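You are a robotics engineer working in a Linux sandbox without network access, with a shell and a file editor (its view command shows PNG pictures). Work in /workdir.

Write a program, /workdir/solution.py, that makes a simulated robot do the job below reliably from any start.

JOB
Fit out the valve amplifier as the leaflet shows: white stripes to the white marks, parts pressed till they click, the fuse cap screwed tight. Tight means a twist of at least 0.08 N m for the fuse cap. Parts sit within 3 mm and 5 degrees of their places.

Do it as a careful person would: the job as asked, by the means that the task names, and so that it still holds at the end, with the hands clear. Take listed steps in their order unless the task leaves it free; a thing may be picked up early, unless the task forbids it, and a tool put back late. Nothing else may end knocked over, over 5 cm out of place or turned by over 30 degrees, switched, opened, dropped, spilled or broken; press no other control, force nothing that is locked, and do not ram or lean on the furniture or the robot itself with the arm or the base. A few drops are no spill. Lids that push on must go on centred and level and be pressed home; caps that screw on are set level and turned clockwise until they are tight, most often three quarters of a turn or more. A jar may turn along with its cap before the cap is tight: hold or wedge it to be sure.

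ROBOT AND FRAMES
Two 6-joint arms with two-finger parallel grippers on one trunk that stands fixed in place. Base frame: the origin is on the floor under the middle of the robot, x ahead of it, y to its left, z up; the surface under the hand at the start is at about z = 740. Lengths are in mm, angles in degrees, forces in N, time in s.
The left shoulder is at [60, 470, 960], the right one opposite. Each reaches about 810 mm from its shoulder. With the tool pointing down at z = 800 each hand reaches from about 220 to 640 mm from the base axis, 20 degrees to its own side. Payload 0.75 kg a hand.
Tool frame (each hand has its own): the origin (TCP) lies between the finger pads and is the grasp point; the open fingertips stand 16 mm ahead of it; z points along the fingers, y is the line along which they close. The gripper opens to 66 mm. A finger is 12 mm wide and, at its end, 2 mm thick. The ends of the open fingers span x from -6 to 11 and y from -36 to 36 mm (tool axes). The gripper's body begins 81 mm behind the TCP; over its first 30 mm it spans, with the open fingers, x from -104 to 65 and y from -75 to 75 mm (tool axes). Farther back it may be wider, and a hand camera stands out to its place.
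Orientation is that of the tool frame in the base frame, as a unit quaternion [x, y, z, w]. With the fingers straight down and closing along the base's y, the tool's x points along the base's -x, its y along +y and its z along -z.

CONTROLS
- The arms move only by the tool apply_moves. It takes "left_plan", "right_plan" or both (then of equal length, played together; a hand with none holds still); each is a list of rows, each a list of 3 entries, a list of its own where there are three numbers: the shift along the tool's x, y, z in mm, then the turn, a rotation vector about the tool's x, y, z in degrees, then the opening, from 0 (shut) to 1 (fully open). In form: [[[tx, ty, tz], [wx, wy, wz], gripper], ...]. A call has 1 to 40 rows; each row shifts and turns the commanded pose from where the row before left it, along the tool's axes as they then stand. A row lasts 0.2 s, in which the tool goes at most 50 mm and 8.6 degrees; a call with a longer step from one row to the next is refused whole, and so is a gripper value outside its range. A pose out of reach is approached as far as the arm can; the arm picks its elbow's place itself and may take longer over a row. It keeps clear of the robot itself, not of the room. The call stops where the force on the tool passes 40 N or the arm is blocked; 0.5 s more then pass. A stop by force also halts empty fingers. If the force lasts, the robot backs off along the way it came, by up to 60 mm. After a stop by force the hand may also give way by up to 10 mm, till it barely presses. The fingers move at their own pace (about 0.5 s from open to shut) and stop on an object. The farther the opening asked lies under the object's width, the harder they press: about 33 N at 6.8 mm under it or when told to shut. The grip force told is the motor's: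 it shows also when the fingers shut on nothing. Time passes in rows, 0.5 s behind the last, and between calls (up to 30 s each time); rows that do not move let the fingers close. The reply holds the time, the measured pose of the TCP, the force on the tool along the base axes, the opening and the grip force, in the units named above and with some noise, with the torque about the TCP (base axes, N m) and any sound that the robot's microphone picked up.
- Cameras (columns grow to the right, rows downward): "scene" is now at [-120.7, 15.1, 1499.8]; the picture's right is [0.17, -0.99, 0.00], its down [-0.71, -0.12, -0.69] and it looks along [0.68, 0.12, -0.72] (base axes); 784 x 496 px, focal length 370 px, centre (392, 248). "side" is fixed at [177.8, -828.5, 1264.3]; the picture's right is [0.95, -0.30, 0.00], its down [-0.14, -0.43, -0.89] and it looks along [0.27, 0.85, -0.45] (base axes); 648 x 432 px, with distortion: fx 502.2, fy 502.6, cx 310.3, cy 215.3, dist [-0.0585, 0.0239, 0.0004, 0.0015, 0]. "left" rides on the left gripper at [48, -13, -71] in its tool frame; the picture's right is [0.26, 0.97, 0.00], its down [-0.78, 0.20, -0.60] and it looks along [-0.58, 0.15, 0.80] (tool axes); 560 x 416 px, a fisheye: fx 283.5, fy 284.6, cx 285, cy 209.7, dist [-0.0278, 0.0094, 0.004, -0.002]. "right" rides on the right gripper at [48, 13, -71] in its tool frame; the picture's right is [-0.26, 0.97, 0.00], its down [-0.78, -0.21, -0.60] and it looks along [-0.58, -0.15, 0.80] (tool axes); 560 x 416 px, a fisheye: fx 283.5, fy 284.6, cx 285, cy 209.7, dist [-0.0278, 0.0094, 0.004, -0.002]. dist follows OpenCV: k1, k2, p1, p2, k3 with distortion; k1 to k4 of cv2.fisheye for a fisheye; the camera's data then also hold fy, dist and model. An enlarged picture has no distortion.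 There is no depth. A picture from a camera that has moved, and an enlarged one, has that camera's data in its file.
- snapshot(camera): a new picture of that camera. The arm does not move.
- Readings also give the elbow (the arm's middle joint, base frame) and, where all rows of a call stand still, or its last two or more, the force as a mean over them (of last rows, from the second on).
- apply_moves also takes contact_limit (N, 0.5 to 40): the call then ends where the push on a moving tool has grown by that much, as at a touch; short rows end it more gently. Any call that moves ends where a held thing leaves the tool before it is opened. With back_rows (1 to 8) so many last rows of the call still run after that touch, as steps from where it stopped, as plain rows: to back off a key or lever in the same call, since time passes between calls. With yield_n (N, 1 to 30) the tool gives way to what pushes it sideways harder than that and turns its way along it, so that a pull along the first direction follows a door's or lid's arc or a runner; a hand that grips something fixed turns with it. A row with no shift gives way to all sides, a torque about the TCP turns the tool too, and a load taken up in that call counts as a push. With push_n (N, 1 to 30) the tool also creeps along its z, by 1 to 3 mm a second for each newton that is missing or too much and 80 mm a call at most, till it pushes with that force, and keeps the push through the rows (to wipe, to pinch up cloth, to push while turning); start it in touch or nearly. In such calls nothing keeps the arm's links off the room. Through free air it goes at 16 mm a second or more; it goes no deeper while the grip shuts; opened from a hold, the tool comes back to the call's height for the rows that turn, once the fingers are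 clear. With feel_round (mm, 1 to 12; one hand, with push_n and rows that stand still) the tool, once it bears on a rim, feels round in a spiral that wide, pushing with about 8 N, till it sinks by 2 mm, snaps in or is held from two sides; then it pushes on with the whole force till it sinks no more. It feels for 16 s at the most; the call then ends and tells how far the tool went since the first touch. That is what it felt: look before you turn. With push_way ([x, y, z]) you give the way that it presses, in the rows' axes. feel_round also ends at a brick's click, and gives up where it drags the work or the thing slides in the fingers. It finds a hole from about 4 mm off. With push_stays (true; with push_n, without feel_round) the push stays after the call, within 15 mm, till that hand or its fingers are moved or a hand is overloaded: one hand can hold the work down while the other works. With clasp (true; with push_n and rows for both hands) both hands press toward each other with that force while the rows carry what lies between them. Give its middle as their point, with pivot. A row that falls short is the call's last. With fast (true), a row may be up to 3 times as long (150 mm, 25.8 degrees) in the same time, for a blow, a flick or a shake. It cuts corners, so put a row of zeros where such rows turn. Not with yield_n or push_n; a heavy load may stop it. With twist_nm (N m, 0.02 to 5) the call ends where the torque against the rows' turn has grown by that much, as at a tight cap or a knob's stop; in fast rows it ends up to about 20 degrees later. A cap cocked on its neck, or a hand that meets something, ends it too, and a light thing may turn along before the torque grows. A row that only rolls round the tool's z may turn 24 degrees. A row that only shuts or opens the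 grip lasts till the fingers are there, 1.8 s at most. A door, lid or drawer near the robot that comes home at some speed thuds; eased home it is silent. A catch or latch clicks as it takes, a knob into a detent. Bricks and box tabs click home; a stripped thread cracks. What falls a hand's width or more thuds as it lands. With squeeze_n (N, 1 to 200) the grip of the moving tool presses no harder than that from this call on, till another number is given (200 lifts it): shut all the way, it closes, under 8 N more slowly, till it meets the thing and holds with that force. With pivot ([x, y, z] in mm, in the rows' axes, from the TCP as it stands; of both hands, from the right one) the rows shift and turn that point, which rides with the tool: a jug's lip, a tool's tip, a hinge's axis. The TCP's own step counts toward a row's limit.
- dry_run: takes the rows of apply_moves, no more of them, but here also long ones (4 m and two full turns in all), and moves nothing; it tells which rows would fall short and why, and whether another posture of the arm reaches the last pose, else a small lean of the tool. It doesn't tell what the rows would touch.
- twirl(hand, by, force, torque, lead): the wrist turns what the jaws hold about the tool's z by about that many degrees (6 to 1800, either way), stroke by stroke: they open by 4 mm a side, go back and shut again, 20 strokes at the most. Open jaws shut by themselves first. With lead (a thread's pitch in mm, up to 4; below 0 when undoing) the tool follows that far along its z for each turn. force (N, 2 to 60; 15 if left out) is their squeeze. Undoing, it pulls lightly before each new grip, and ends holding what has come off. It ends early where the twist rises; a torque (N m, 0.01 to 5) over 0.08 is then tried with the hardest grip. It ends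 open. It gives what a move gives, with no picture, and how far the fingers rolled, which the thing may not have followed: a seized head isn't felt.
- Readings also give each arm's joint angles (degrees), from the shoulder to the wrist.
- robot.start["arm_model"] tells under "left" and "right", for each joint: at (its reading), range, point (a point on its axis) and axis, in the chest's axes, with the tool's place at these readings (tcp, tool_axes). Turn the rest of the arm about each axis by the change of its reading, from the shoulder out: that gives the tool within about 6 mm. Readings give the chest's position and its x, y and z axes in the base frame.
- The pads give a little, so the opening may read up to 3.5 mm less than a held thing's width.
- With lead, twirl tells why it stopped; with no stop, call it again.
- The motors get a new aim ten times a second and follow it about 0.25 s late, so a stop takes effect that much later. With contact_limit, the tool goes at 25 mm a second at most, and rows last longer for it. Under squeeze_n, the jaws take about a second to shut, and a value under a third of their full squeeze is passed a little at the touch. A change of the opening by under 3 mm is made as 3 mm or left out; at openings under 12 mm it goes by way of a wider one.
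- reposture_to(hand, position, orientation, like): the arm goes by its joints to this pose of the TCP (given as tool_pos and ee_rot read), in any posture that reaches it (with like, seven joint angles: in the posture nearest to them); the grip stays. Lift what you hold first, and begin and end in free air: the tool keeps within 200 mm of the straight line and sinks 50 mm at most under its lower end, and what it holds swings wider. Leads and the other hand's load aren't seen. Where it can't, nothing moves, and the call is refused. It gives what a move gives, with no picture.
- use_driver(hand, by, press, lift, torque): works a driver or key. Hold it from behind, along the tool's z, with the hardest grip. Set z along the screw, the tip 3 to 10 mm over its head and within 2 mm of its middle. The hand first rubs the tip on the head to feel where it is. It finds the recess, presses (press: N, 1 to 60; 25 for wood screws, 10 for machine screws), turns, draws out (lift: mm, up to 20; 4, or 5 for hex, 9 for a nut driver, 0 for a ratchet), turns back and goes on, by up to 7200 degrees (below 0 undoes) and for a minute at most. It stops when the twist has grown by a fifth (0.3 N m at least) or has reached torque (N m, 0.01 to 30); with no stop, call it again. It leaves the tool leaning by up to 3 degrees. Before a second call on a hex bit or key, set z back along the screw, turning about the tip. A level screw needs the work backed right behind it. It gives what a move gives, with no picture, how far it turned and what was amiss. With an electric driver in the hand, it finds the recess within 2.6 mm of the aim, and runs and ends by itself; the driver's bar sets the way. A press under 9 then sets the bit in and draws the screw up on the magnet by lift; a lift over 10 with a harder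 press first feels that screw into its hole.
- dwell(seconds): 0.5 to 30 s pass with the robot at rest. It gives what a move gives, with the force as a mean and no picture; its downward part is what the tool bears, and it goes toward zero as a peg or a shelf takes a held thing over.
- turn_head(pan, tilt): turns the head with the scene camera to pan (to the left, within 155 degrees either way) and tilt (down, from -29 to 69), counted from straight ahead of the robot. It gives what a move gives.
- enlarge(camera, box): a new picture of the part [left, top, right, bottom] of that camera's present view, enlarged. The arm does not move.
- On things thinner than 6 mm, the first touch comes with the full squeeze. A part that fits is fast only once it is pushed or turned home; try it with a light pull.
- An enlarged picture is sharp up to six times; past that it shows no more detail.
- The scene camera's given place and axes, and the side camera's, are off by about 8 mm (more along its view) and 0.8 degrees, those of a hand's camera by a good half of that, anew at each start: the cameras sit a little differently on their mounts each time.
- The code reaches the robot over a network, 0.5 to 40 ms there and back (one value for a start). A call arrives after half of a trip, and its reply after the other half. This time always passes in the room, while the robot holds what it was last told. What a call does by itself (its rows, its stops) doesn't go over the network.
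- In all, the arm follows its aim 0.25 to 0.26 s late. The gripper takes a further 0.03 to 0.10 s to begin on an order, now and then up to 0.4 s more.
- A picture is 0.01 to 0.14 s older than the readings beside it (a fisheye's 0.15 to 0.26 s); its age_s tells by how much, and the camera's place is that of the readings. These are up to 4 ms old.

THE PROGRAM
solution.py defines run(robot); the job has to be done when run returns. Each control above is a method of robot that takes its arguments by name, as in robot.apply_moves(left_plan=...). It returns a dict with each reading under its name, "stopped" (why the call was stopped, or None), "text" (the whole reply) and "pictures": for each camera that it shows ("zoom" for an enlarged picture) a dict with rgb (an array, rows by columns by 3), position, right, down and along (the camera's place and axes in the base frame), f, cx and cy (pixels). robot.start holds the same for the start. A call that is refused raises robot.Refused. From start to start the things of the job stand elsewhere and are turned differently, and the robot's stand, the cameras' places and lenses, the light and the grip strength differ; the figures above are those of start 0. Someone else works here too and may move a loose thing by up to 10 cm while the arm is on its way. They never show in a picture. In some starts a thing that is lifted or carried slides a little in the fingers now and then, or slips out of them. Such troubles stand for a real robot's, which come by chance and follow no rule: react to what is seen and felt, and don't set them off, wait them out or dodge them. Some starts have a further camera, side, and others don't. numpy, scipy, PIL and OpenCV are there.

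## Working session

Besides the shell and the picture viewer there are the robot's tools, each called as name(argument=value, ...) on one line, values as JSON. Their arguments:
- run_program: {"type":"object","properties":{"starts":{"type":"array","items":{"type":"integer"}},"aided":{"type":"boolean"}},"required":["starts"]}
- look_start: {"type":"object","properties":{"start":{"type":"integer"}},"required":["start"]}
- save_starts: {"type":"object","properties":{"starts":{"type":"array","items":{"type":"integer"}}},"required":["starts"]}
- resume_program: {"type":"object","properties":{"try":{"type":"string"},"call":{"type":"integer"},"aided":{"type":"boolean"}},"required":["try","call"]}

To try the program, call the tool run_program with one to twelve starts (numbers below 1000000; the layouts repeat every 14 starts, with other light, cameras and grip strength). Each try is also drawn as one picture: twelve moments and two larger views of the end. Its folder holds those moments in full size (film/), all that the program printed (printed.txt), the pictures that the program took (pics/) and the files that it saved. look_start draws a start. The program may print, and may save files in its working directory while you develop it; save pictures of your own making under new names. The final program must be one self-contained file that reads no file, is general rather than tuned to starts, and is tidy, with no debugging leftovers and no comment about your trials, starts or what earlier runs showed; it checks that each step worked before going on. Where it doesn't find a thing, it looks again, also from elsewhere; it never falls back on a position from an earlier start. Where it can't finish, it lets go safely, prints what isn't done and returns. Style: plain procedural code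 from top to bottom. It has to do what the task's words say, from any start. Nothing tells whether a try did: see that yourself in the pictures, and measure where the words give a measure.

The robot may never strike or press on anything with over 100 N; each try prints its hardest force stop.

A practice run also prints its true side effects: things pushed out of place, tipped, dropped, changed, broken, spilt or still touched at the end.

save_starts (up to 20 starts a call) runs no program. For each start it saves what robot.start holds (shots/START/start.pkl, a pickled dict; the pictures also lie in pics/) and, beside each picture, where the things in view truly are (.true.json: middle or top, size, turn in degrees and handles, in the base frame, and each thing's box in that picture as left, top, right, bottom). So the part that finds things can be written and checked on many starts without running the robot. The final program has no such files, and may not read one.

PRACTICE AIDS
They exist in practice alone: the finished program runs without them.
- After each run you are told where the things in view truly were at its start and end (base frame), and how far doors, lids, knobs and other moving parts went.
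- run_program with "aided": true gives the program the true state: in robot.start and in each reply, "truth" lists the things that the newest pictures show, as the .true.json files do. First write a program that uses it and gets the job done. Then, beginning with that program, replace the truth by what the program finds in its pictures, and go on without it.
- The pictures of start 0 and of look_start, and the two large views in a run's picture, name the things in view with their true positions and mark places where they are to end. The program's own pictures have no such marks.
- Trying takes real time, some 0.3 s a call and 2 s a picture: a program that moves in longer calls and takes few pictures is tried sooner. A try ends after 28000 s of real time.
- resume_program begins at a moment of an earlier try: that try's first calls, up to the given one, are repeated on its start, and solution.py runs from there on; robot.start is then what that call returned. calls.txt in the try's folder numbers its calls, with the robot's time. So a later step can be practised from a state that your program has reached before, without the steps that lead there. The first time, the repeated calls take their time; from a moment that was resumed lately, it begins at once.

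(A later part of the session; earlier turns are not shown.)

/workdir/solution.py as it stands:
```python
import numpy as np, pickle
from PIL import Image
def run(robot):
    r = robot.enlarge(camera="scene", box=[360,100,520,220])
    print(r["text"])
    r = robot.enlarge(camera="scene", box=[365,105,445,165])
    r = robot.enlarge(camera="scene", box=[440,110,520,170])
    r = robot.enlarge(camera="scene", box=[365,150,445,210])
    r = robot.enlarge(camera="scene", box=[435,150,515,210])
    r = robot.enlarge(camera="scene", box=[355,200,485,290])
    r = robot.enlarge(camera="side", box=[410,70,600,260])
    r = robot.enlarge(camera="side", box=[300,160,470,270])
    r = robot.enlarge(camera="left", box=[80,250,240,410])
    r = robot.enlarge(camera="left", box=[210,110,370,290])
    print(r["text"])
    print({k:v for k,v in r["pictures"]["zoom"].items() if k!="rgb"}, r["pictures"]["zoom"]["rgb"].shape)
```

View /workdir/view/all0.png

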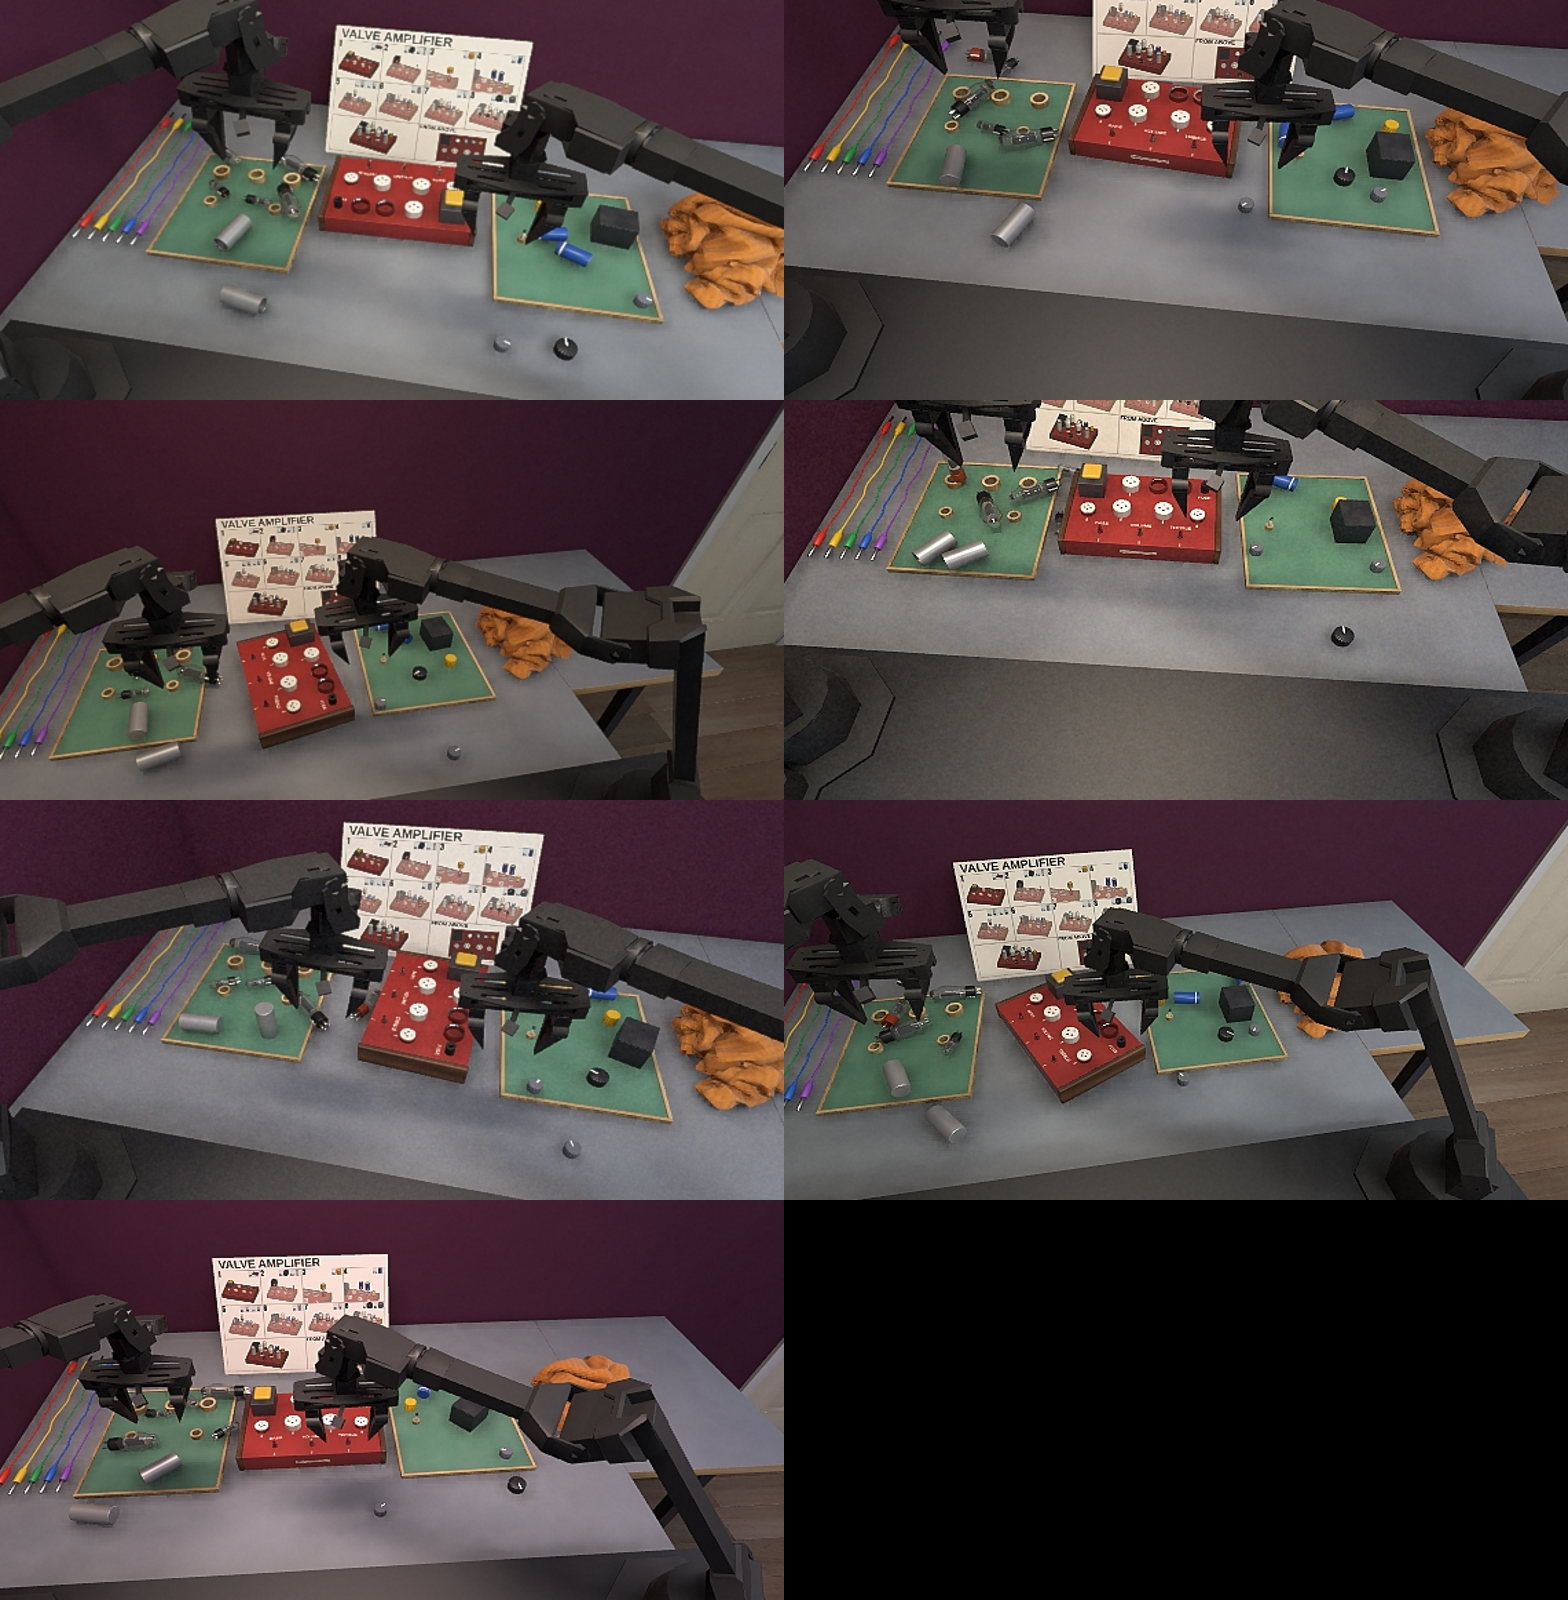

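View /workdir/view/all1.png

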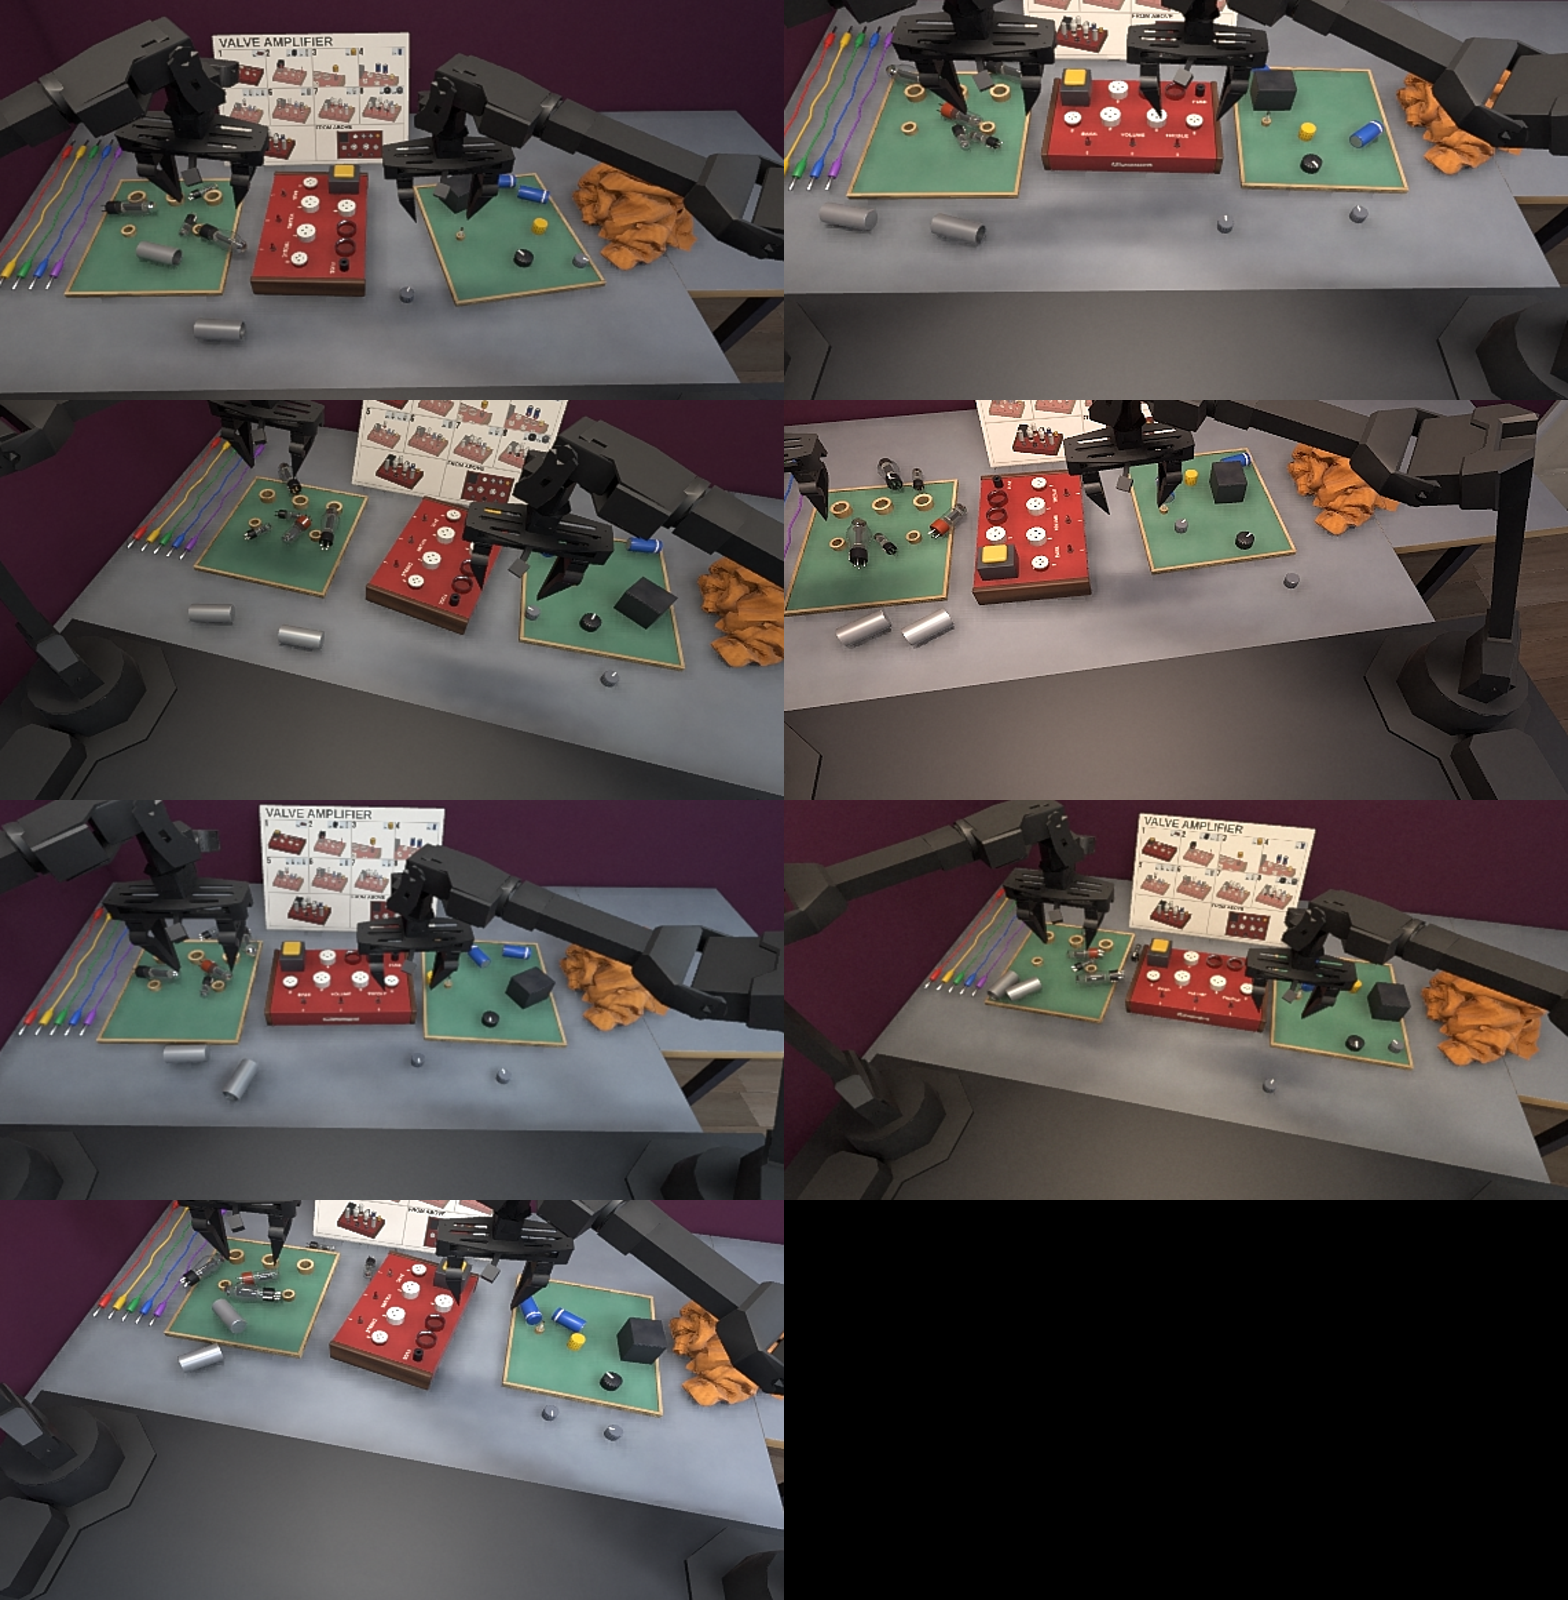

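```bash
cd /workdir; mkdir -p dev; cat > dev/lib0.py <<'EOF'
import numpy as np, pickle, time, os
from scipy.spatial.transform import Rotation as Rot
np.set_printoptions(precision=2, suppress=True, linewidth=160)
DOWN = np.array([[-1.,0,0],[0,1,0],[0,0,-1]])
class S: pass
def init(robot):
    S.robot=robot; S.r=robot.start
    S.grip={h:robot.start[h+'_gripper_width']/66 for h in ('left','right')}
    S.cmd={h:pose(h) for h in ('left','right')}
def pose(h,r=None):
    r=r or S.r
    return np.array(r[h+'_tool_pos'],float), Rot.from_quat(r[h+'_ee_rot']).as_matrix()
def rz(a): return Rot.from_euler('z',a,degrees=True).as_matrix()
def ry(a): return Rot.from_euler('y',a,degrees=True).as_matrix()
def rx(a): return Rot.from_euler('x',a,degrees=True).as_matrix()
def rows_to(p0,R0,p1,R1,g,step=40,turn=8):
    rv=Rot.from_matrix(R0.T@R1).as_rotvec()
    n=int(max(1,np.ceil(np.linalg.norm(p1-p0)/step),np.ceil(np.degrees(np.linalg.norm(rv))/turn)))
    rows=[];R=R0
    for i in range(n):
        rows.append([(R.T@(p1-p0)/n).tolist(),(np.degrees(rv)/n).tolist(),float(min(1,g))])
        R=R@Rot.from_rotvec(rv/n).as_matrix()
    return rows
def go(h,p,R=None,g=None,step=40,turn=8,**kw):
    p=np.array(p,float)
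    p0,R0=S.cmd[h]
    if R is None: R=R0
    if g is not None: S.grip[h]=g
    rows=rows_to(p0,R0,p,R,S.grip[h],step,turn)
    while rows:
        S.r=S.robot.apply_moves(**{h+'_plan':rows[:40]},**kw); rows=rows[40:]
    S.cmd[h]=(p,R)
    pm,Rm=pose(h)
    print(h,'go',p,'err',pm-p,'rot',np.degrees(Rot.from_matrix(Rm@R.T).as_rotvec()),'F',S.r[h+'_wrist_force'],'w',S.r[h+'_gripper_width'],'t',S.r['time'],S.r['stopped'],list(S.r['pictures']))
    return S.r
EOF
cat > dev/e1.py <<'EOF'
def run(robot):
    init(robot)
    print(os.getcwd(), os.listdir('.'), os.path.exists('/workdir/dev'), os.cpu_count())
    t=time.time()
    go('right',[400,-300,1000],DOWN)
    print(S.r['text']); print(time.time()-t)
    go('left',[500,350,950],DOWN)
    go('left',[560,350,900],DOWN)
    go('left',[560,350,900],DOWN)
    t=time.time()
    robot.snapshot(camera='left'); print('snap',time.time()-t); t=time.time()
    robot.enlarge(camera='left',box=[180,60,380,260]); print('enl',time.time()-t)
    go('left',[500,350,1000],DOWN)
    go('left',[560,80,930],DOWN)
    robot.snapshot(camera='left')
    robot.enlarge(camera='left',box=[180,60,380,260])
    go('left',[620,80,900],DOWN)
    robot.snapshot(camera='left')
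    robot.enlarge(camera='left',box=[180,60,380,260])
    go('left',[400,350,1000],DOWN)
    go('right',[520,-250,900],DOWN)
    robot.snapshot(camera='right')
    robot.enlarge(camera='right',box=[180,60,380,260])
    go('right',[400,-400,1000],DOWN)
    r=robot.enlarge(camera="scene", box=[365,150,520,230])
    r=robot.snapshot(camera='scene')
    print(r['text'])
EOF
cat dev/lib0.py dev/e1.py > solution.py
```

```text
(no output)
```

run_program(starts=[0], aided=true)

```text
start 0: the program ran to its end; ended at 15 s after 20 calls; force stops 0; side effects: none; picture: runs/003_start0/film.png
truly, at the start (base frame, mm): amplifier chassis middle [620.0, 65.0, 789.0], turned 91.0 degrees; fuse middle [555.0, -180.0, 764.0], turned -90.0 degrees; transformer cover middle [598.0, -350.0, 776.0], turned 171.0 degrees; large valve middle [577.0, 293.0, 767.0], turned 38.0 degrees; large valve middle [684.0, 298.0, 767.0], turned -158.0 degrees; brown-based valve middle [708.0, 477.0, 765.0], turned 171.0 degrees; small valve middle [571.0, 358.0, 758.0], turned -146.0 degrees; small valve middle [594.0, 449.0, 758.0], turned -35.0 degrees; valve screen middle [468.0, 372.0, 766.0], turned -107.0 degrees; valve screen middle [319.0, 301.0, 758.0], turned -102.0 degrees; capacitor middle [523.0, -269.0, 763.0], turned -98.0 degrees; capacitor middle [571.0, -231.0, 763.0], turned -79.0 degrees; grey knob middle [311.0, -138.0, 749.0], turned -17.0 degrees; black knob middle [318.0, -238.0, 749.0], turned 93.0 degrees; grey knob middle [436.0, -377.0, 757.0], turned -26.0 degrees; fuse cap middle [654.0, -225.0, 760.0], turned -150.0 degrees
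truly, at the end (base frame, mm): amplifier chassis middle [620.0, 65.0, 789.0], turned 91.0 degrees; fuse middle [555.0, -180.0, 764.0], turned -90.0 degrees; transformer cover middle [598.0, -350.0, 776.0], turned 171.0 degrees; large valve middle [577.0, 293.0, 767.0], turned 38.0 degrees; large valve middle [684.0, 298.0, 767.0], turned -158.0 degrees; brown-based valve middle [708.0, 477.0, 765.0], turned 171.0 degrees; small valve middle [571.0, 358.0, 758.0], turned -146.0 degrees; small valve middle [594.0, 449.0, 758.0], turned -35.0 degrees; valve screen middle [468.0, 372.0, 766.0], turned -107.0 degrees; valve screen middle [319.0, 301.0, 758.0], turned -102.0 degrees; capacitor middle [523.0, -269.0, 763.0], turned -98.0 degrees; capacitor middle [571.0, -231.0, 763.0], turned -79.0 degrees; grey knob middle [311.0, -138.0, 749.0], turned -17.0 degrees; black knob middle [318.0, -238.0, 749.0], turned 93.0 degrees; grey knob middle [436.0, -377.0, 757.0], turned -26.0 degrees; fuse cap middle [654.0, -225.0, 760.0], turned -150.0 degrees
/workdir/runs/003_start0 ['.link', 'solution.py', 'printed.txt', 'pics'] True 2
right go [ 400. -300. 1000.] err [ 1.9  1.3 -5.1] rot [ 0.    0.69 -0.23] F [8.2, 3.9, 0.7] w 66.0 t 1.8 None []
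time: 1.8
left_tool_pos: [342.4, 239.4, 1087.8]
left_ee_rot: [0.001, 1.0, 0.005, -0.006]
left_wrist_force: [-3.3, 2.6, -4.1]
left_wrist_torque: [-0.18, -0.21, 0.01]
left_gripper_width: 66.0
left_grasp_force: 0.0
left_joint angles: [39.2, 1.9, 0.0, 82.5, 0.0, 96.6, 39.0]
left_elbow: [113.9, 426.0, 1257.9]
right_tool_pos: [401.9, -298.7, 994.9]
right_ee_rot: [0.002, 1.0, 0.0, -0.006]
right_wrist_force: [8.2, 3.9, 0.7]
right_wrist_torque: [-0.11, 0.14, 0.0]
right_gripper_width: 66.0
right_grasp_force: 0.0
right_joint angles: [26.5, 5.9, 0.0, 95.1, 0.3, 79.6, 26.6]
right_elbow: [141.0, -429.9, 1252.2]
right joints allow a turn about the tool's z of: [140.0, -200.0]
chest position: [0.0, -0.1, 960.0]
chest axes: [[1.0, 0.0, 0.0], [0.0, 1.0, 0.0], [0.0, 0.0, 1.0]]
head pan, tilt: [9.9, 46.2]
1.6215722560882568
left go [500. 350. 950.] err [-4.6 -0.4  1. ] rot [-0.11  0.46  0.  ] F [-6.8, 1.7, -0.7] w 66.0 t 3.6 None []
left go [560. 350. 900.] err [-4.1 -1.7 -0.5] rot [-0.23  0.11  0.  ] F [-10.4, 2.4, -1.5] w 66.0 t 4.5 None []
left go [560. 350. 900.] err [-2.9 -2.  -0.4] rot [-0.34  0.    0.  ] F [-11.6, 2.6, -1.3] w 66.0 t 5.2 None []
snap 2.0171122550964355
enl 1.321767807006836
left go [ 500.  350. 1000.] err [ 4.5  0.4 -6.6] rot [-0.11  0.57 -0.23] F [10.8, -3.2, 1.4] w 66.0 t 6.4 None []
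left go [560.  80. 930.] err [-17.3  76.4  21.8] rot [-0.34 -0.23 -0.46] F [-6.2, 4.0, -0.4] w 66.0 t 8.2 None []
left go [620.  80. 900.] err [-77.1  76.4  51.5] rot [-0.34 -0.34 -0.46] F [-8.1, 5.2, 0.1] w 66.0 t 9.0 None []
left go [ 400.  350. 1000.] err [-72.4  78.6  47.5] rot [-0.46 -0.46  0.  ] F [6.7, -1.1, 1.1] w 66.0 t 11.7 None []
right go [ 520. -250.  900.] err [-3.4 -0.7  0.2] rot [0.34 0.23 0.  ] F [-7.9, -3.7, -0.9] w 66.0 t 13.3 None []
right go [ 400. -400. 1000.] err [ 1.3  0.6 -3.4] rot [ 0.57  0.34 -0.11] F [7.4, 0.6, 0.6] w 66.0 t 15.0 None []
taken
```

```bash
cd /workdir; ls runs/003_start0/pics; cat runs/003_start0/calls.txt; cat runs/003_start0/.link 2>/dev/null | head -c 300; ls -la runs/003_start0
```

```text
000_left.json
000_left.png
000_right.json
000_right.png
000_scene.json
000_scene.png
000_side.json
000_side.png
006_left.json
006_left.png
007_zoom.json
007_zoom.png
010_left.json
010_left.png
011_zoom.json
011_zoom.png
013_left.json
013_left.png
014_zoom.json
014_zoom.png
018_right.json
018_right.png
019_zoom.json
019_zoom.png
021_zoom.json
021_zoom.png
022_scene.json
022_scene.png
1 1.8 s apply_moves
2 3.6 s apply_moves
3 4.5 s apply_moves
4 5.2 s apply_moves
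5 5.3 s snapshot
6 5.3 s enlarge
7 6.4 s apply_moves
8 8.2 s apply_moves
9 8.2 s snapshot
10 8.2 s enlarge
11 9.0 s apply_moves
12 9.0 s snapshot
13 9.0 s enlarge
14 11.7 s apply_moves
15 13.3 s apply_moves
16 13.3 s snapshot
17 13.3 s enlarge
18 15.0 s apply_moves
19 15.1 s enlarge
20 15.1 s snapshot
total 976
drwxr-xr-x 4 agent agent   4096 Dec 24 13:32 .
drwxr-xr-x 4 agent agent   4096 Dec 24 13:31 ..
-rw-r--r-- 1 agent agent    383 Jan  1  1970 calls.txt
drwxr-xr-x 2 agent agent   4096 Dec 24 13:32 film
-rw-r--r-- 1 agent agent 967795 Jan  1  1970 film.png
drwxr-xr-x 2 agent agent   4096 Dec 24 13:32 pics
-rw-r--r-- 1 agent agent   2082 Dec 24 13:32 printed.txt
-rw-r--r-- 1 agent agent   2710 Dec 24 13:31 solution.py
```

View /workdir/runs/003_start0/pics/006_left.png

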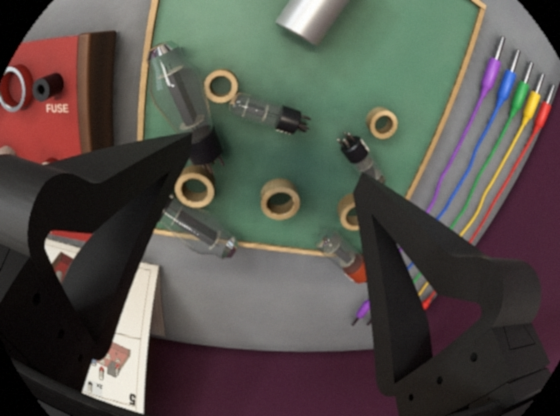

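View /workdir/runs/003_start0/pics/007_zoom.png

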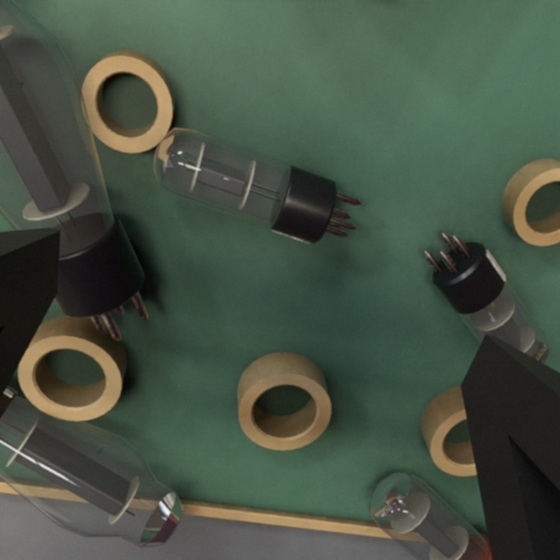

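View /workdir/runs/003_start0/pics/011_zoom.png

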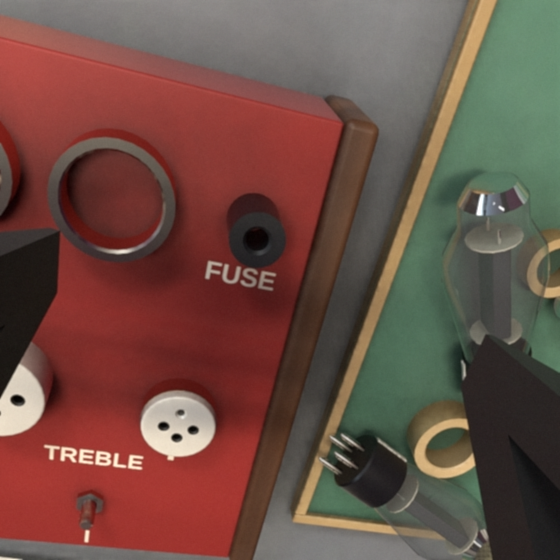

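View /workdir/runs/003_start0/pics/019_zoom.png

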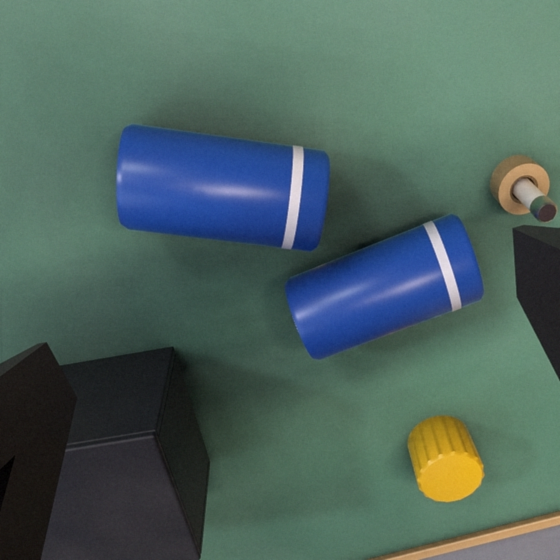

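```bash
cd /workdir; cat > dev/kin.py <<'EOF'
import numpy as np, pickle, time, os, cv2
from scipy.spatial.transform import Rotation as Rot
np.set_printoptions(precision=2, suppress=True, linewidth=180)
def rx(a):
    c,s=np.cos(np.radians(a)),np.sin(np.radians(a)); return np.array([[1,0,0],[0,c,-s],[0,s,c]])
def ry(a):
    c,s=np.cos(np.radians(a)),np.sin(np.radians(a)); return np.array([[c,0,s],[0,1,0],[-s,0,c]])
def rz(a):
    c,s=np.cos(np.radians(a)),np.sin(np.radians(a)); return np.array([[c,-s,0],[s,c,0],[0,0,1]])
def unit(v): v=np.asarray(v,float); return v/np.linalg.norm(v)
def wrap(a): return (a+180)%360-180
DOWN = np.array([[-1.,0,0],[0,1,0],[0,0,-1]])
SH={'left':np.array([60,470,960.]),'right':np.array([60,-470,960.])}
SG={'left':-1,'right':1}
R0=np.array([[0,0,1.],[0,1,0],[-1,0,0]])
L1=np.hypot(59.55,300); A1=np.degrees(np.arctan2(59.55,300)); L2=300.; L3=199.7
LO=np.array([-175,-104,2,-175,-105,-175.]); HI=np.array([175,70,178,175,126,175.])
def fk(h,q):
    s=SG[h]; A=rz(s*q[0]); e=SH[h]+A@ry(q[1]+A1)@[0,0,L1]
    B=A@ry(q[1]+q[2]-90); w=e+B[:,0]*L2
    R=B@rx(s*q[3])@ry(q[4])@rx(s*q[5])@R0
    return w+R[:,2]*L3,R
def ik(h,p,R,near=None):
    s=SG[h]; w=p-R[:,2]*L3-SH[h]; r=np.hypot(w[0],w[1]); d=np.hypot(r,w[2])
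    if d>L1+L2-0.5: return None
    az=np.degrees(np.arctan2(w[1],w[0]))
    bend=np.degrees(np.arccos((d*d-L1*L1-L2*L2)/(2*L1*L2)))
    el=np.degrees(np.arctan2(w[2],r)+np.arccos((d*d+L1*L1-L2*L2)/(2*L1*d)))
    q1=90-el-A1; q2=bend+A1
    M=(rz(az)@ry(q1+q2-90)).T@R@R0.T
    b=np.degrees(np.arccos(np.clip(M[0,0],-1,1)))
    a=np.degrees(np.arctan2(M[1,0],-M[2,0])); c=np.degrees(np.arctan2(M[0,1],M[0,2]))
    sols=[np.array([s*az,q1,q2,s*a,b,s*c]),np.array([s*az,q1,q2,wrap(s*a+180),-b,wrap(s*c+180)])]
    if near is None: near=np.zeros(6)
    return min(sols,key=lambda q:np.abs(q[3:]-near[3:])@[1,1,.3])
def tool(h,p,tilt=0,roll=0,az=None):
    """tool leaning outwards by tilt, in the vertical plane az (default: through the shoulder)"""
    if az is None: az=np.degrees(np.arctan2(p[1]-SH[h][1],p[0]-SH[h][0]))
    return rz(az)@ry(-tilt)@DOWN@rz(roll)
EOF
cat > dev/mv0.py <<'EOF'
class S: log=[]
def init(robot):
    S.robot=robot; S.r=robot.start
    S.grip={h:robot.start[h+'_gripper_width']/66 for h in ('left','right')}
    S.cmd={h:pose(h) for h in ('left','right')}
def pose(h,r=None):
    r=r or S.r
    return np.array(r[h+'_tool_pos'],float), Rot.from_quat(r[h+'_ee_rot']).as_matrix()
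def joints(h,r=None):
    r=r or S.r
    return np.delete(np.array(r[h+'_joint angles'],float),2)
def rows_to(p0,R0,p1,R1,g,step=40,turn=8):
    rv=Rot.from_matrix(R0.T@R1).as_rotvec()
    n=int(max(1,np.ceil(np.linalg.norm(p1-p0)/step),np.ceil(np.degrees(np.linalg.norm(rv))/turn)))
    rows=[];R=R0
    for i in range(n):
        rows.append([(R.T@(p1-p0)/n).tolist(),(np.degrees(rv)/n).tolist(),float(min(1,g))])
        R=R@Rot.from_rotvec(rv/n).as_matrix()
    return rows
def go(h,p,R=None,g=None,step=40,turn=8,hold=0,say=True,**kw):
    p=np.array(p,float)
    p0,R0=S.cmd[h]
    if R is None: R=R0
    if g is not None: S.grip[h]=g
    if ik(h,p,R) is None: print('UNREACHABLE',h,p); return
    rows=rows_to(p0,R0,p,R,S.grip[h],step,turn)+[[[0,0,0],[0,0,0],float(min(1,S.grip[h]))]]*hold
    while rows:
        S.r=S.robot.apply_moves(**{h+'_plan':rows[:40]},**kw); rows=rows[40:]
    S.cmd[h]=(p,R)
    pm,Rm=pose(h)
    S.log.append(('go',h,p,R,{k:v for k,v in S.r.items() if k!='pictures'}))
    if say: print(h,'go',p,'err',pm-p,'dq',joints(h)-ik(h,p,R,joints(h)),'F',S.r[h+'_wrist_force'],'w',S.r[h+'_gripper_width'],'t',S.r['time'],S.r['stopped'])
    return S.r
def snap(cam,box=None):
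    r=S.robot.snapshot(camera=cam) if box is None else S.robot.enlarge(camera=cam,box=[int(b) for b in box])
    pic=r['pictures'][cam if box is None else 'zoom']
    S.log.append(('pic',cam,box,pic,{k:v for k,v in r.items() if k!='pictures'},{k:v for k,v in S.r.items() if k!='pictures'}))
    return pic
def save(): pickle.dump(S.log,open('log.pkl','wb'))
EOF
cat > /tmp/t.py <<'EOF'
exec(open('dev/kin.py').read())
for s in range(0,14,3):
    st=pickle.load(open(f'shots/{s}/start.pkl','rb'))
    for h in SH:
        m=st['arm_model'][h]; q=np.delete(m['at'],2)
        p,R=fk(h,q); print(h,p-st['chest position']-m['tcp'],p-st[h+'_tool_pos'],np.abs(R-np.array(m['tool_axes']).T).max().round(4), ik(h,p,R)-q)
    print({c:(p['f'],p['cx'],p['cy'],p.get('dist'),p['position']) for c,p in st['pictures'].items()})
    for h in SH:
        P=st['pictures'][h]; p=np.array(st[h+'_tool_pos']); R=Rot.from_quat(st[h+'_ee_rot']).as_matrix()
        print(R.T@(P['position']-p), R.T@P['right'],R.T@P['along'])
EOF
python3 /tmp/t.py
cat > dev/e2.py <<'EOF'
def run(robot):
    init(robot)
    go('right',[330,-420,1050],DOWN)
    h='left'
    p=np.array([520,150,930.]); go(h,p,tool(h,p,10)); snap(h); snap(h,[140,20,420,300])
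    p=np.array([540,130,870.]); go(h,p,tool(h,p,15)); snap(h); snap(h,[140,20,420,300]); snap(h,[220,60,320,160])
    p=np.array([480,100,850.]); go(h,p,tool(h,p,15)); snap(h); snap(h,[140,20,420,300]); snap(h,[220,60,320,160])
    p=np.array([480,100,950.]); go(h,p,tool(h,p,15))
    p=np.array([600,130,950.]); go(h,p,tool(h,p,45,az=-10)); snap(h); snap(h,[140,20,420,300])
    go(h,[330,420,1050],DOWN)
    h='right'
    p=np.array([500,-50,930.]); go(h,p,tool(h,p,20)); snap(h); snap(h,[140,20,420,300])
    p=np.array([560,-30,860.]); go(h,p,tool(h,p,30)); snap(h); snap(h,[140,20,420,300]); snap(h,[220,60,320,160])
    p=np.array([480,-30,840.]); go(h,p,tool(h,p,20)); snap(h); snap(h,[140,20,420,300]); snap(h,[220,60,320,160])
    go(h,[330,-420,1050],DOWN)
    r=robot.turn_head(pan=3,tilt=42); print(r['text'])
    snap('scene')
    snap('scene',[327,120,457,202])
    snap('scene',[327,180,457,262])
    snap('scene',[327,250,457,332])
    save()
EOF
cat dev/kin.py dev/mv0.py dev/e2.py > solution.py
```

```text
left [-0.08  0.12 -0.04] [-0.08  0.12 -0.14] 0.001 [ 0.  0.  0.  0. -0.  0.]
right [-0.09  0.11  0.04] [-0.19  0.11 -0.16] 0.0008 [ 0. -0.  0. -0. -0.  0.]
{'scene': (369.5, 392.0, 248.0, None, array([-120.7,   15.1, 1499.8])), 'right': (283.5, 285.0, 209.7, array([-0.03,  0.01,  0.  , -0.  ]), array([ 292.1,  -81.1, 1081.6])), 'left': (283.5, 285.0, 209.7, array([-0.03,  0.01,  0.  , -0.  ]), array([ 294.7,  226.2, 1159.5])), 'side': (502.2, 310.3, 215.3, array([-0.06,  0.02,  0.  ,  0.  ,  0.  ]), array([ 177.8, -828.5, 1264.3]))}
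[ 48.79 -12.42 -71.32] [ 0.26  0.97 -0.  ] [-0.58  0.15  0.8 ]
[ 48.31  12.6  -70.6 ] [-0.26  0.97 -0.  ] [-0.58 -0.15  0.8 ]
left [-0.12  0.07  0.03] [-0.02 -0.03  0.03] 0.0008 [ 0. -0.  0. -0.  0. -0.]
right [-0.01  0.05  0.11] [-0.11 -0.15  0.01] 0.0009 [ 0. -0.  0. -0.  0.  0.]
{'scene': (358.0, 392.0, 248.0, None, array([-131.7,    6.4, 1484.3])), 'right': (283.5, 285.0, 209.7, array([-0.03,  0.01,  0.  , -0.  ]), array([ 300.6,  -38.7, 1083.1])), 'left': (283.5, 285.0, 209.7, array([-0.03,  0.01,  0.  , -0.  ]), array([ 298.7,  222.2, 1156.7])), 'side': (513.7, 310.3, 215.3, array([-0.06,  0.02,  0.  ,  0.  ,  0.  ]), array([  20. , -749.7, 1185.9]))}
[ 47.38 -12.32 -71.32] [ 0.26  0.97 -0.  ] [-0.57  0.15  0.8 ]
[ 48.63  12.9  -70.3 ] [-0.26  0.97 -0.  ] [-0.58 -0.15  0.8 ]
left [-0.17 -0.07  0.19] [ 0.03 -0.17  0.19] 0.0009 [ 0.  0.  0.  0. -0.  0.]
right [-0.17 -0.12  0.22] [-0.17 -0.12  0.12] 0.0008 [ 0.  0.  0. -0. -0. -0.]
{'scene': (333.7, 392.0, 248.0, None, array([-117.3,   -6.2, 1502.5])), 'right': (283.5, 285.0, 209.7, array([-0.03,  0.01,  0.  , -0.  ]), array([ 304.4,   -1.1, 1041.8])), 'left': (283.5, 285.0, 209.7, array([-0.03,  0.01,  0.  , -0.  ]), array([ 343.5,  277.4, 1065.8])), 'side': (471.6, 310.3, 215.3, array([-0.06,  0.02,  0.  ,  0.  ,  0.  ]), array([ 257.2, -804.1, 1328.6]))}
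[ 47.63 -12.42 -71.33] [ 0.26  0.97 -0.  ] [-0.58  0.15  0.8 ]
[ 48.29  13.06 -70.73] [-0.26  0.97  0.  ] [-0.58 -0.15  0.8 ]
left [-0.08  0.06  0.03] [-0.08  0.06  0.03] 0.0008 [-0.  0.  0. -0.  0.  0.]
right [-0.12 -0.04  0.06] [-0.22 -0.24  0.06] 0.0009 [ 0. -0. -0.  0.  0. -0.]
{'scene': (353.3, 392.0, 248.0, None, array([-130.6,   23. , 1489. ])), 'right': (283.5, 285.0, 209.7, array([-0.03,  0.01,  0.  , -0.  ]), array([ 234.2,  -47.6, 1112.7])), 'left': (283.5, 285.0, 209.7, array([-0.03,  0.01,  0.  , -0.  ]), array([ 363.6,  295.3, 1128.2])), 'side': (567.1, 310.3, 215.3, array([-0.06,  0.02,  0.  ,  0.  ,  0.  ]), array([ 258.4, -876.9, 1280.5]))}
[ 48.88 -12.97 -71.3 ] [0.26 0.97 0.  ] [-0.58  0.15  0.8 ]
[ 48.22  12.3  -70.69] [-0.26  0.97  0.  ] [-0.58 -0.15  0.8 ]
left [-0.02 -0.17 -0.14] [-0.02 -0.17  0.06] 0.0008 [ 0. -0.  0. -0.  0. -0.]
right [ 0.01 -0.1  -0.13] [ 0.11 -0.1   0.07] 0.0008 [ 0. -0. -0.  0.  0.  0.]
{'scene': (310.6, 392.0, 248.0, None, array([-125.7,   18.9, 1493.8])), 'right': (283.5, 285.0, 209.7, array([-0.03,  0.01,  0.  , -0.  ]), array([ 285.7,  -85.5, 1040.2])), 'left': (283.5, 285.0, 209.7, array([-0.03,  0.01,  0.  , -0.  ]), array([ 286. ,  237. , 1133.7])), 'side': (511.0, 310.3, 215.3, array([-0.06,  0.02,  0.  ,  0.  ,  0.  ]), array([  70.9, -749.8, 1293.5]))}
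[ 48.74 -13.63 -70.92] [ 0.26  0.97 -0.  ] [-0.58  0.15  0.8 ]
[ 51.78  13.86 -67.39] [-0.25  0.97 -0.  ] [-0.58 -0.15  0.8 ]
```

run_program(starts=[12], aided=true)

```text
start 12: the program ran to its end; ended at 21 s after 34 calls; force stops 0; side effects: none; picture: runs/004_start12/film.png
truly, at the start (base frame, mm): amplifier chassis middle [545.0, 50.0, 789.0], turned -89.0 degrees; fuse middle [570.0, -175.0, 764.0], turned -90.0 degrees; transformer cover middle [574.0, -361.0, 776.0], turned -87.0 degrees; large valve middle [522.0, 281.0, 768.0], turned -152.0 degrees; large valve middle [707.0, 365.0, 768.0], turned 81.0 degrees; brown-based valve middle [602.0, 345.0, 763.0], turned -166.0 degrees; small valve middle [566.0, 336.0, 758.0], turned -133.0 degrees; small valve middle [643.0, 223.0, 750.0], turned -88.0 degrees; valve screen middle [450.0, 496.0, 765.0], turned -104.0 degrees; valve screen middle [448.0, 445.0, 765.0], turned 48.0 degrees; capacitor middle [623.0, -190.0, 763.0], turned 117.0 degrees; capacitor middle [703.0, -195.0, 763.0], turned 152.0 degrees; grey knob middle [311.0, -122.0, 749.0], turned 67.0 degrees; black knob middle [452.0, -289.0, 757.0], turned -94.0 degrees; grey knob middle [460.0, -371.0, 757.0], turned 129.0 degrees; fuse cap middle [625.0, -299.0, 760.0], turned -14.0 degrees
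truly, at the end (base frame, mm): amplifier chassis middle [545.0, 50.0, 789.0], turned -89.0 degrees; fuse middle [570.0, -175.0, 764.0], turned -90.0 degrees; transformer cover middle [574.0, -361.0, 776.0], turned -87.0 degrees; large valve middle [522.0, 281.0, 768.0], turned -152.0 degrees; large valve middle [707.0, 365.0, 768.0], turned 81.0 degrees; brown-based valve middle [602.0, 345.0, 763.0], turned -166.0 degrees; small valve middle [566.0, 336.0, 758.0], turned -133.0 degrees; small valve middle [643.0, 223.0, 750.0], turned -88.0 degrees; valve screen middle [450.0, 496.0, 765.0], turned -104.0 degrees; valve screen middle [448.0, 445.0, 765.0], turned 48.0 degrees; capacitor middle [623.0, -190.0, 763.0], turned 117.0 degrees; capacitor middle [703.0, -195.0, 763.0], turned 152.0 degrees; grey knob middle [311.0, -122.0, 749.0], turned 67.0 degrees; black knob middle [452.0, -289.0, 757.0], turned -94.0 degrees; grey knob middle [460.0, -371.0, 757.0], turned 129.0 degrees; fuse cap middle [625.0, -299.0, 760.0], turned -14.0 degrees
right go [ 330. -420. 1050.] err [ 0.5 -2.1 -1.9] dq [-0.89  0.12  0.19  0.6  -0.21 -0.89] F [6.1, 1.4, 1.7] w 65.9 t 2.4 None
left go [520. 150. 930.] err [-4.3  0.2  0.7] dq [ 0.28 -0.47  0.55 -0.1   0.42  0.3 ] F [-9.5, 6.0, -1.4] w 65.9 t 4.3 None
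left go [540. 130. 870.] err [ 1.2 -0.1  5.6] dq [-0.01 -0.27 -0.66 -0.    0.73  0.2 ] F [0.4, -0.7, 2.8] w 65.9 t 5.2 None
left go [480. 100. 850.] err [ -3.5  -2.7 -11.7] dq [ 0.52  1.78 -1.18 -0.1   1.    0.2 ] F [10.4, -9.3, -3.2] w 65.9 t 6.2 None
left go [480. 100. 950.] err [  0.5  -0.2 -18.1] dq [ 0.02  2.12 -0.37  0.    0.15 -0.1 ] F [1.6, -2.3, -4.8] w 65.9 t 7.4 None
left go [600. 130. 950.] err [-3.  -0.5 -2.1] dq [ 0.1  -0.06  0.17  1.38  0.43 -0.89] F [-7.2, 6.1, 0.9] w 65.9 t 9.1 None
left go [ 330.  420. 1050.] err [ 2.3 -1.1 -5.2] dq [-0.09  0.52  0.49  0.3  -1.01 -0.29] F [7.9, -1.7, 0.6] w 65.9 t 11.9 None
right go [500. -50. 930.] err [ 1.3  0.2 -1.5] dq [-0.17  0.68 -1.03  0.4   0.75 -0.1 ] F [-9.5, -9.3, -1.6] w 65.9 t 14.6 None
right go [560. -30. 860.] err [-1.2 -1.4 -3.4] dq [-0.15  0.34 -0.16  0.5   0.72 -0.4 ] F [-11.6, -10.3, 0.9] w 65.9 t 15.7 None
right go [480. -30. 840.] err [ -0.8  -2.  -15.3] dq [-0.13  1.37  0.12  0.4  -0.4  -0.5 ] F [10.8, 10.9, -4.4] w 65.9 t 17.0 None
right go [ 330. -420. 1050.] err [ 0.1  2.1 -8.9] dq [-0.29  0.72  0.99  1.   -0.91 -0.39] F [0.8, -0.2, -3.8] w 65.9 t 20.0 None
time: 21.1
left_tool_pos: [330.3, 419.6, 1045.1]
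left_ee_rot: [0.001, 1.0, -0.003, -0.003]
left_wrist_force: [4.5, -1.3, 0.0]
left_wrist_torque: [0.02, -0.11, 0.03]
left_gripper_width: 65.9
left_grasp_force: 0.0
left_joint angles: [10.2, -15.6, 0.0, 109.5, 0.5, 86.4, 10.1]
left_elbow: [37.1, 474.0, 1264.9]
right_tool_pos: [329.8, -418.1, 1041.5]
right_ee_rot: [0.0, 1.0, 0.007, -0.009]
right_wrist_force: [1.0, 0.4, -4.0]
right_wrist_torque: [0.04, -0.21, -0.01]
right_gripper_width: 65.9
right_grasp_force: 0.0
right_joint angles: [10.2, -15.2, 0.0, 109.8, 1.0, 86.4, 10.1]
right_elbow: [39.0, -474.0, 1264.9]
chest position: [-0.1, 0.1, 960.2]
chest axes: [[1.0, 0.0, 0.0], [0.0, 1.0, 0.0], [0.0, 0.0, 1.0]]
head pan, tilt: [3.1, 42.0]
```

```bash
cd /workdir; cat > dev/mont.py <<'EOF'
import sys
from PIL import Image, ImageDraw
def mont(files,out,cols=3,w=None):
    ims=[Image.open(f).convert('RGB') for f in files]
    if w: ims=[i.resize((w,int(i.height*w/i.width))) for i in ims]
    W=max(i.width for i in ims);H=max(i.height for i in ims)
    cols=min(cols,len(ims))
    M=Image.new('RGB',(W*cols,H*((len(ims)+cols-1)//cols)))
    for k,(i,f) in enumerate(zip(ims,files)):
        ImageDraw.Draw(i).text((3,3),f.split('/')[-1],fill=(255,255,0)); M.paste(i,((k%cols)*W,(k//cols)*H))
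    M.save(out)
if __name__=='__main__':
    mont(sys.argv[4:],sys.argv[1],int(sys.argv[2]),int(sys.argv[3]))
EOF
ls runs/004_start12/pics/*.png; cd runs/004_start12/pics; Z=$(ls *zoom.png); set -- $Z; python3 /workdir/dev/mont.py /workdir/view/a.png 3 0 $1 $2 $3 $4 $5 $6;  python3 /workdir/dev/mont.py /workdir/view/b.png 3 0 $7 $8 $9 ${10} ${11}; python3 /workdir/dev/mont.py /workdir/view/c.png 2 0 ${12} ${13} ${14}
```

```text
runs/004_start12/pics/000_left.png
runs/004_start12/pics/000_right.png
runs/004_start12/pics/000_scene.png
runs/004_start12/pics/000_side.png
runs/004_start12/pics/003_left.png
runs/004_start12/pics/004_zoom.png
runs/004_start12/pics/007_left.png
runs/004_start12/pics/008_zoom.png
runs/004_start12/pics/009_zoom.png
runs/004_start12/pics/011_left.png
runs/004_start12/pics/012_zoom.png
runs/004_start12/pics/013_zoom.png
runs/004_start12/pics/016_left.png
runs/004_start12/pics/017_zoom.png
runs/004_start12/pics/021_right.png
runs/004_start12/pics/022_zoom.png
runs/004_start12/pics/024_right.png
runs/004_start12/pics/025_zoom.png
runs/004_start12/pics/026_zoom.png
runs/004_start12/pics/029_right.png
runs/004_start12/pics/030_zoom.png
runs/004_start12/pics/031_zoom.png
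runs/004_start12/pics/034_scene.png
runs/004_start12/pics/035_zoom.png
runs/004_start12/pics/036_zoom.png
runs/004_start12/pics/037_zoom.png
```

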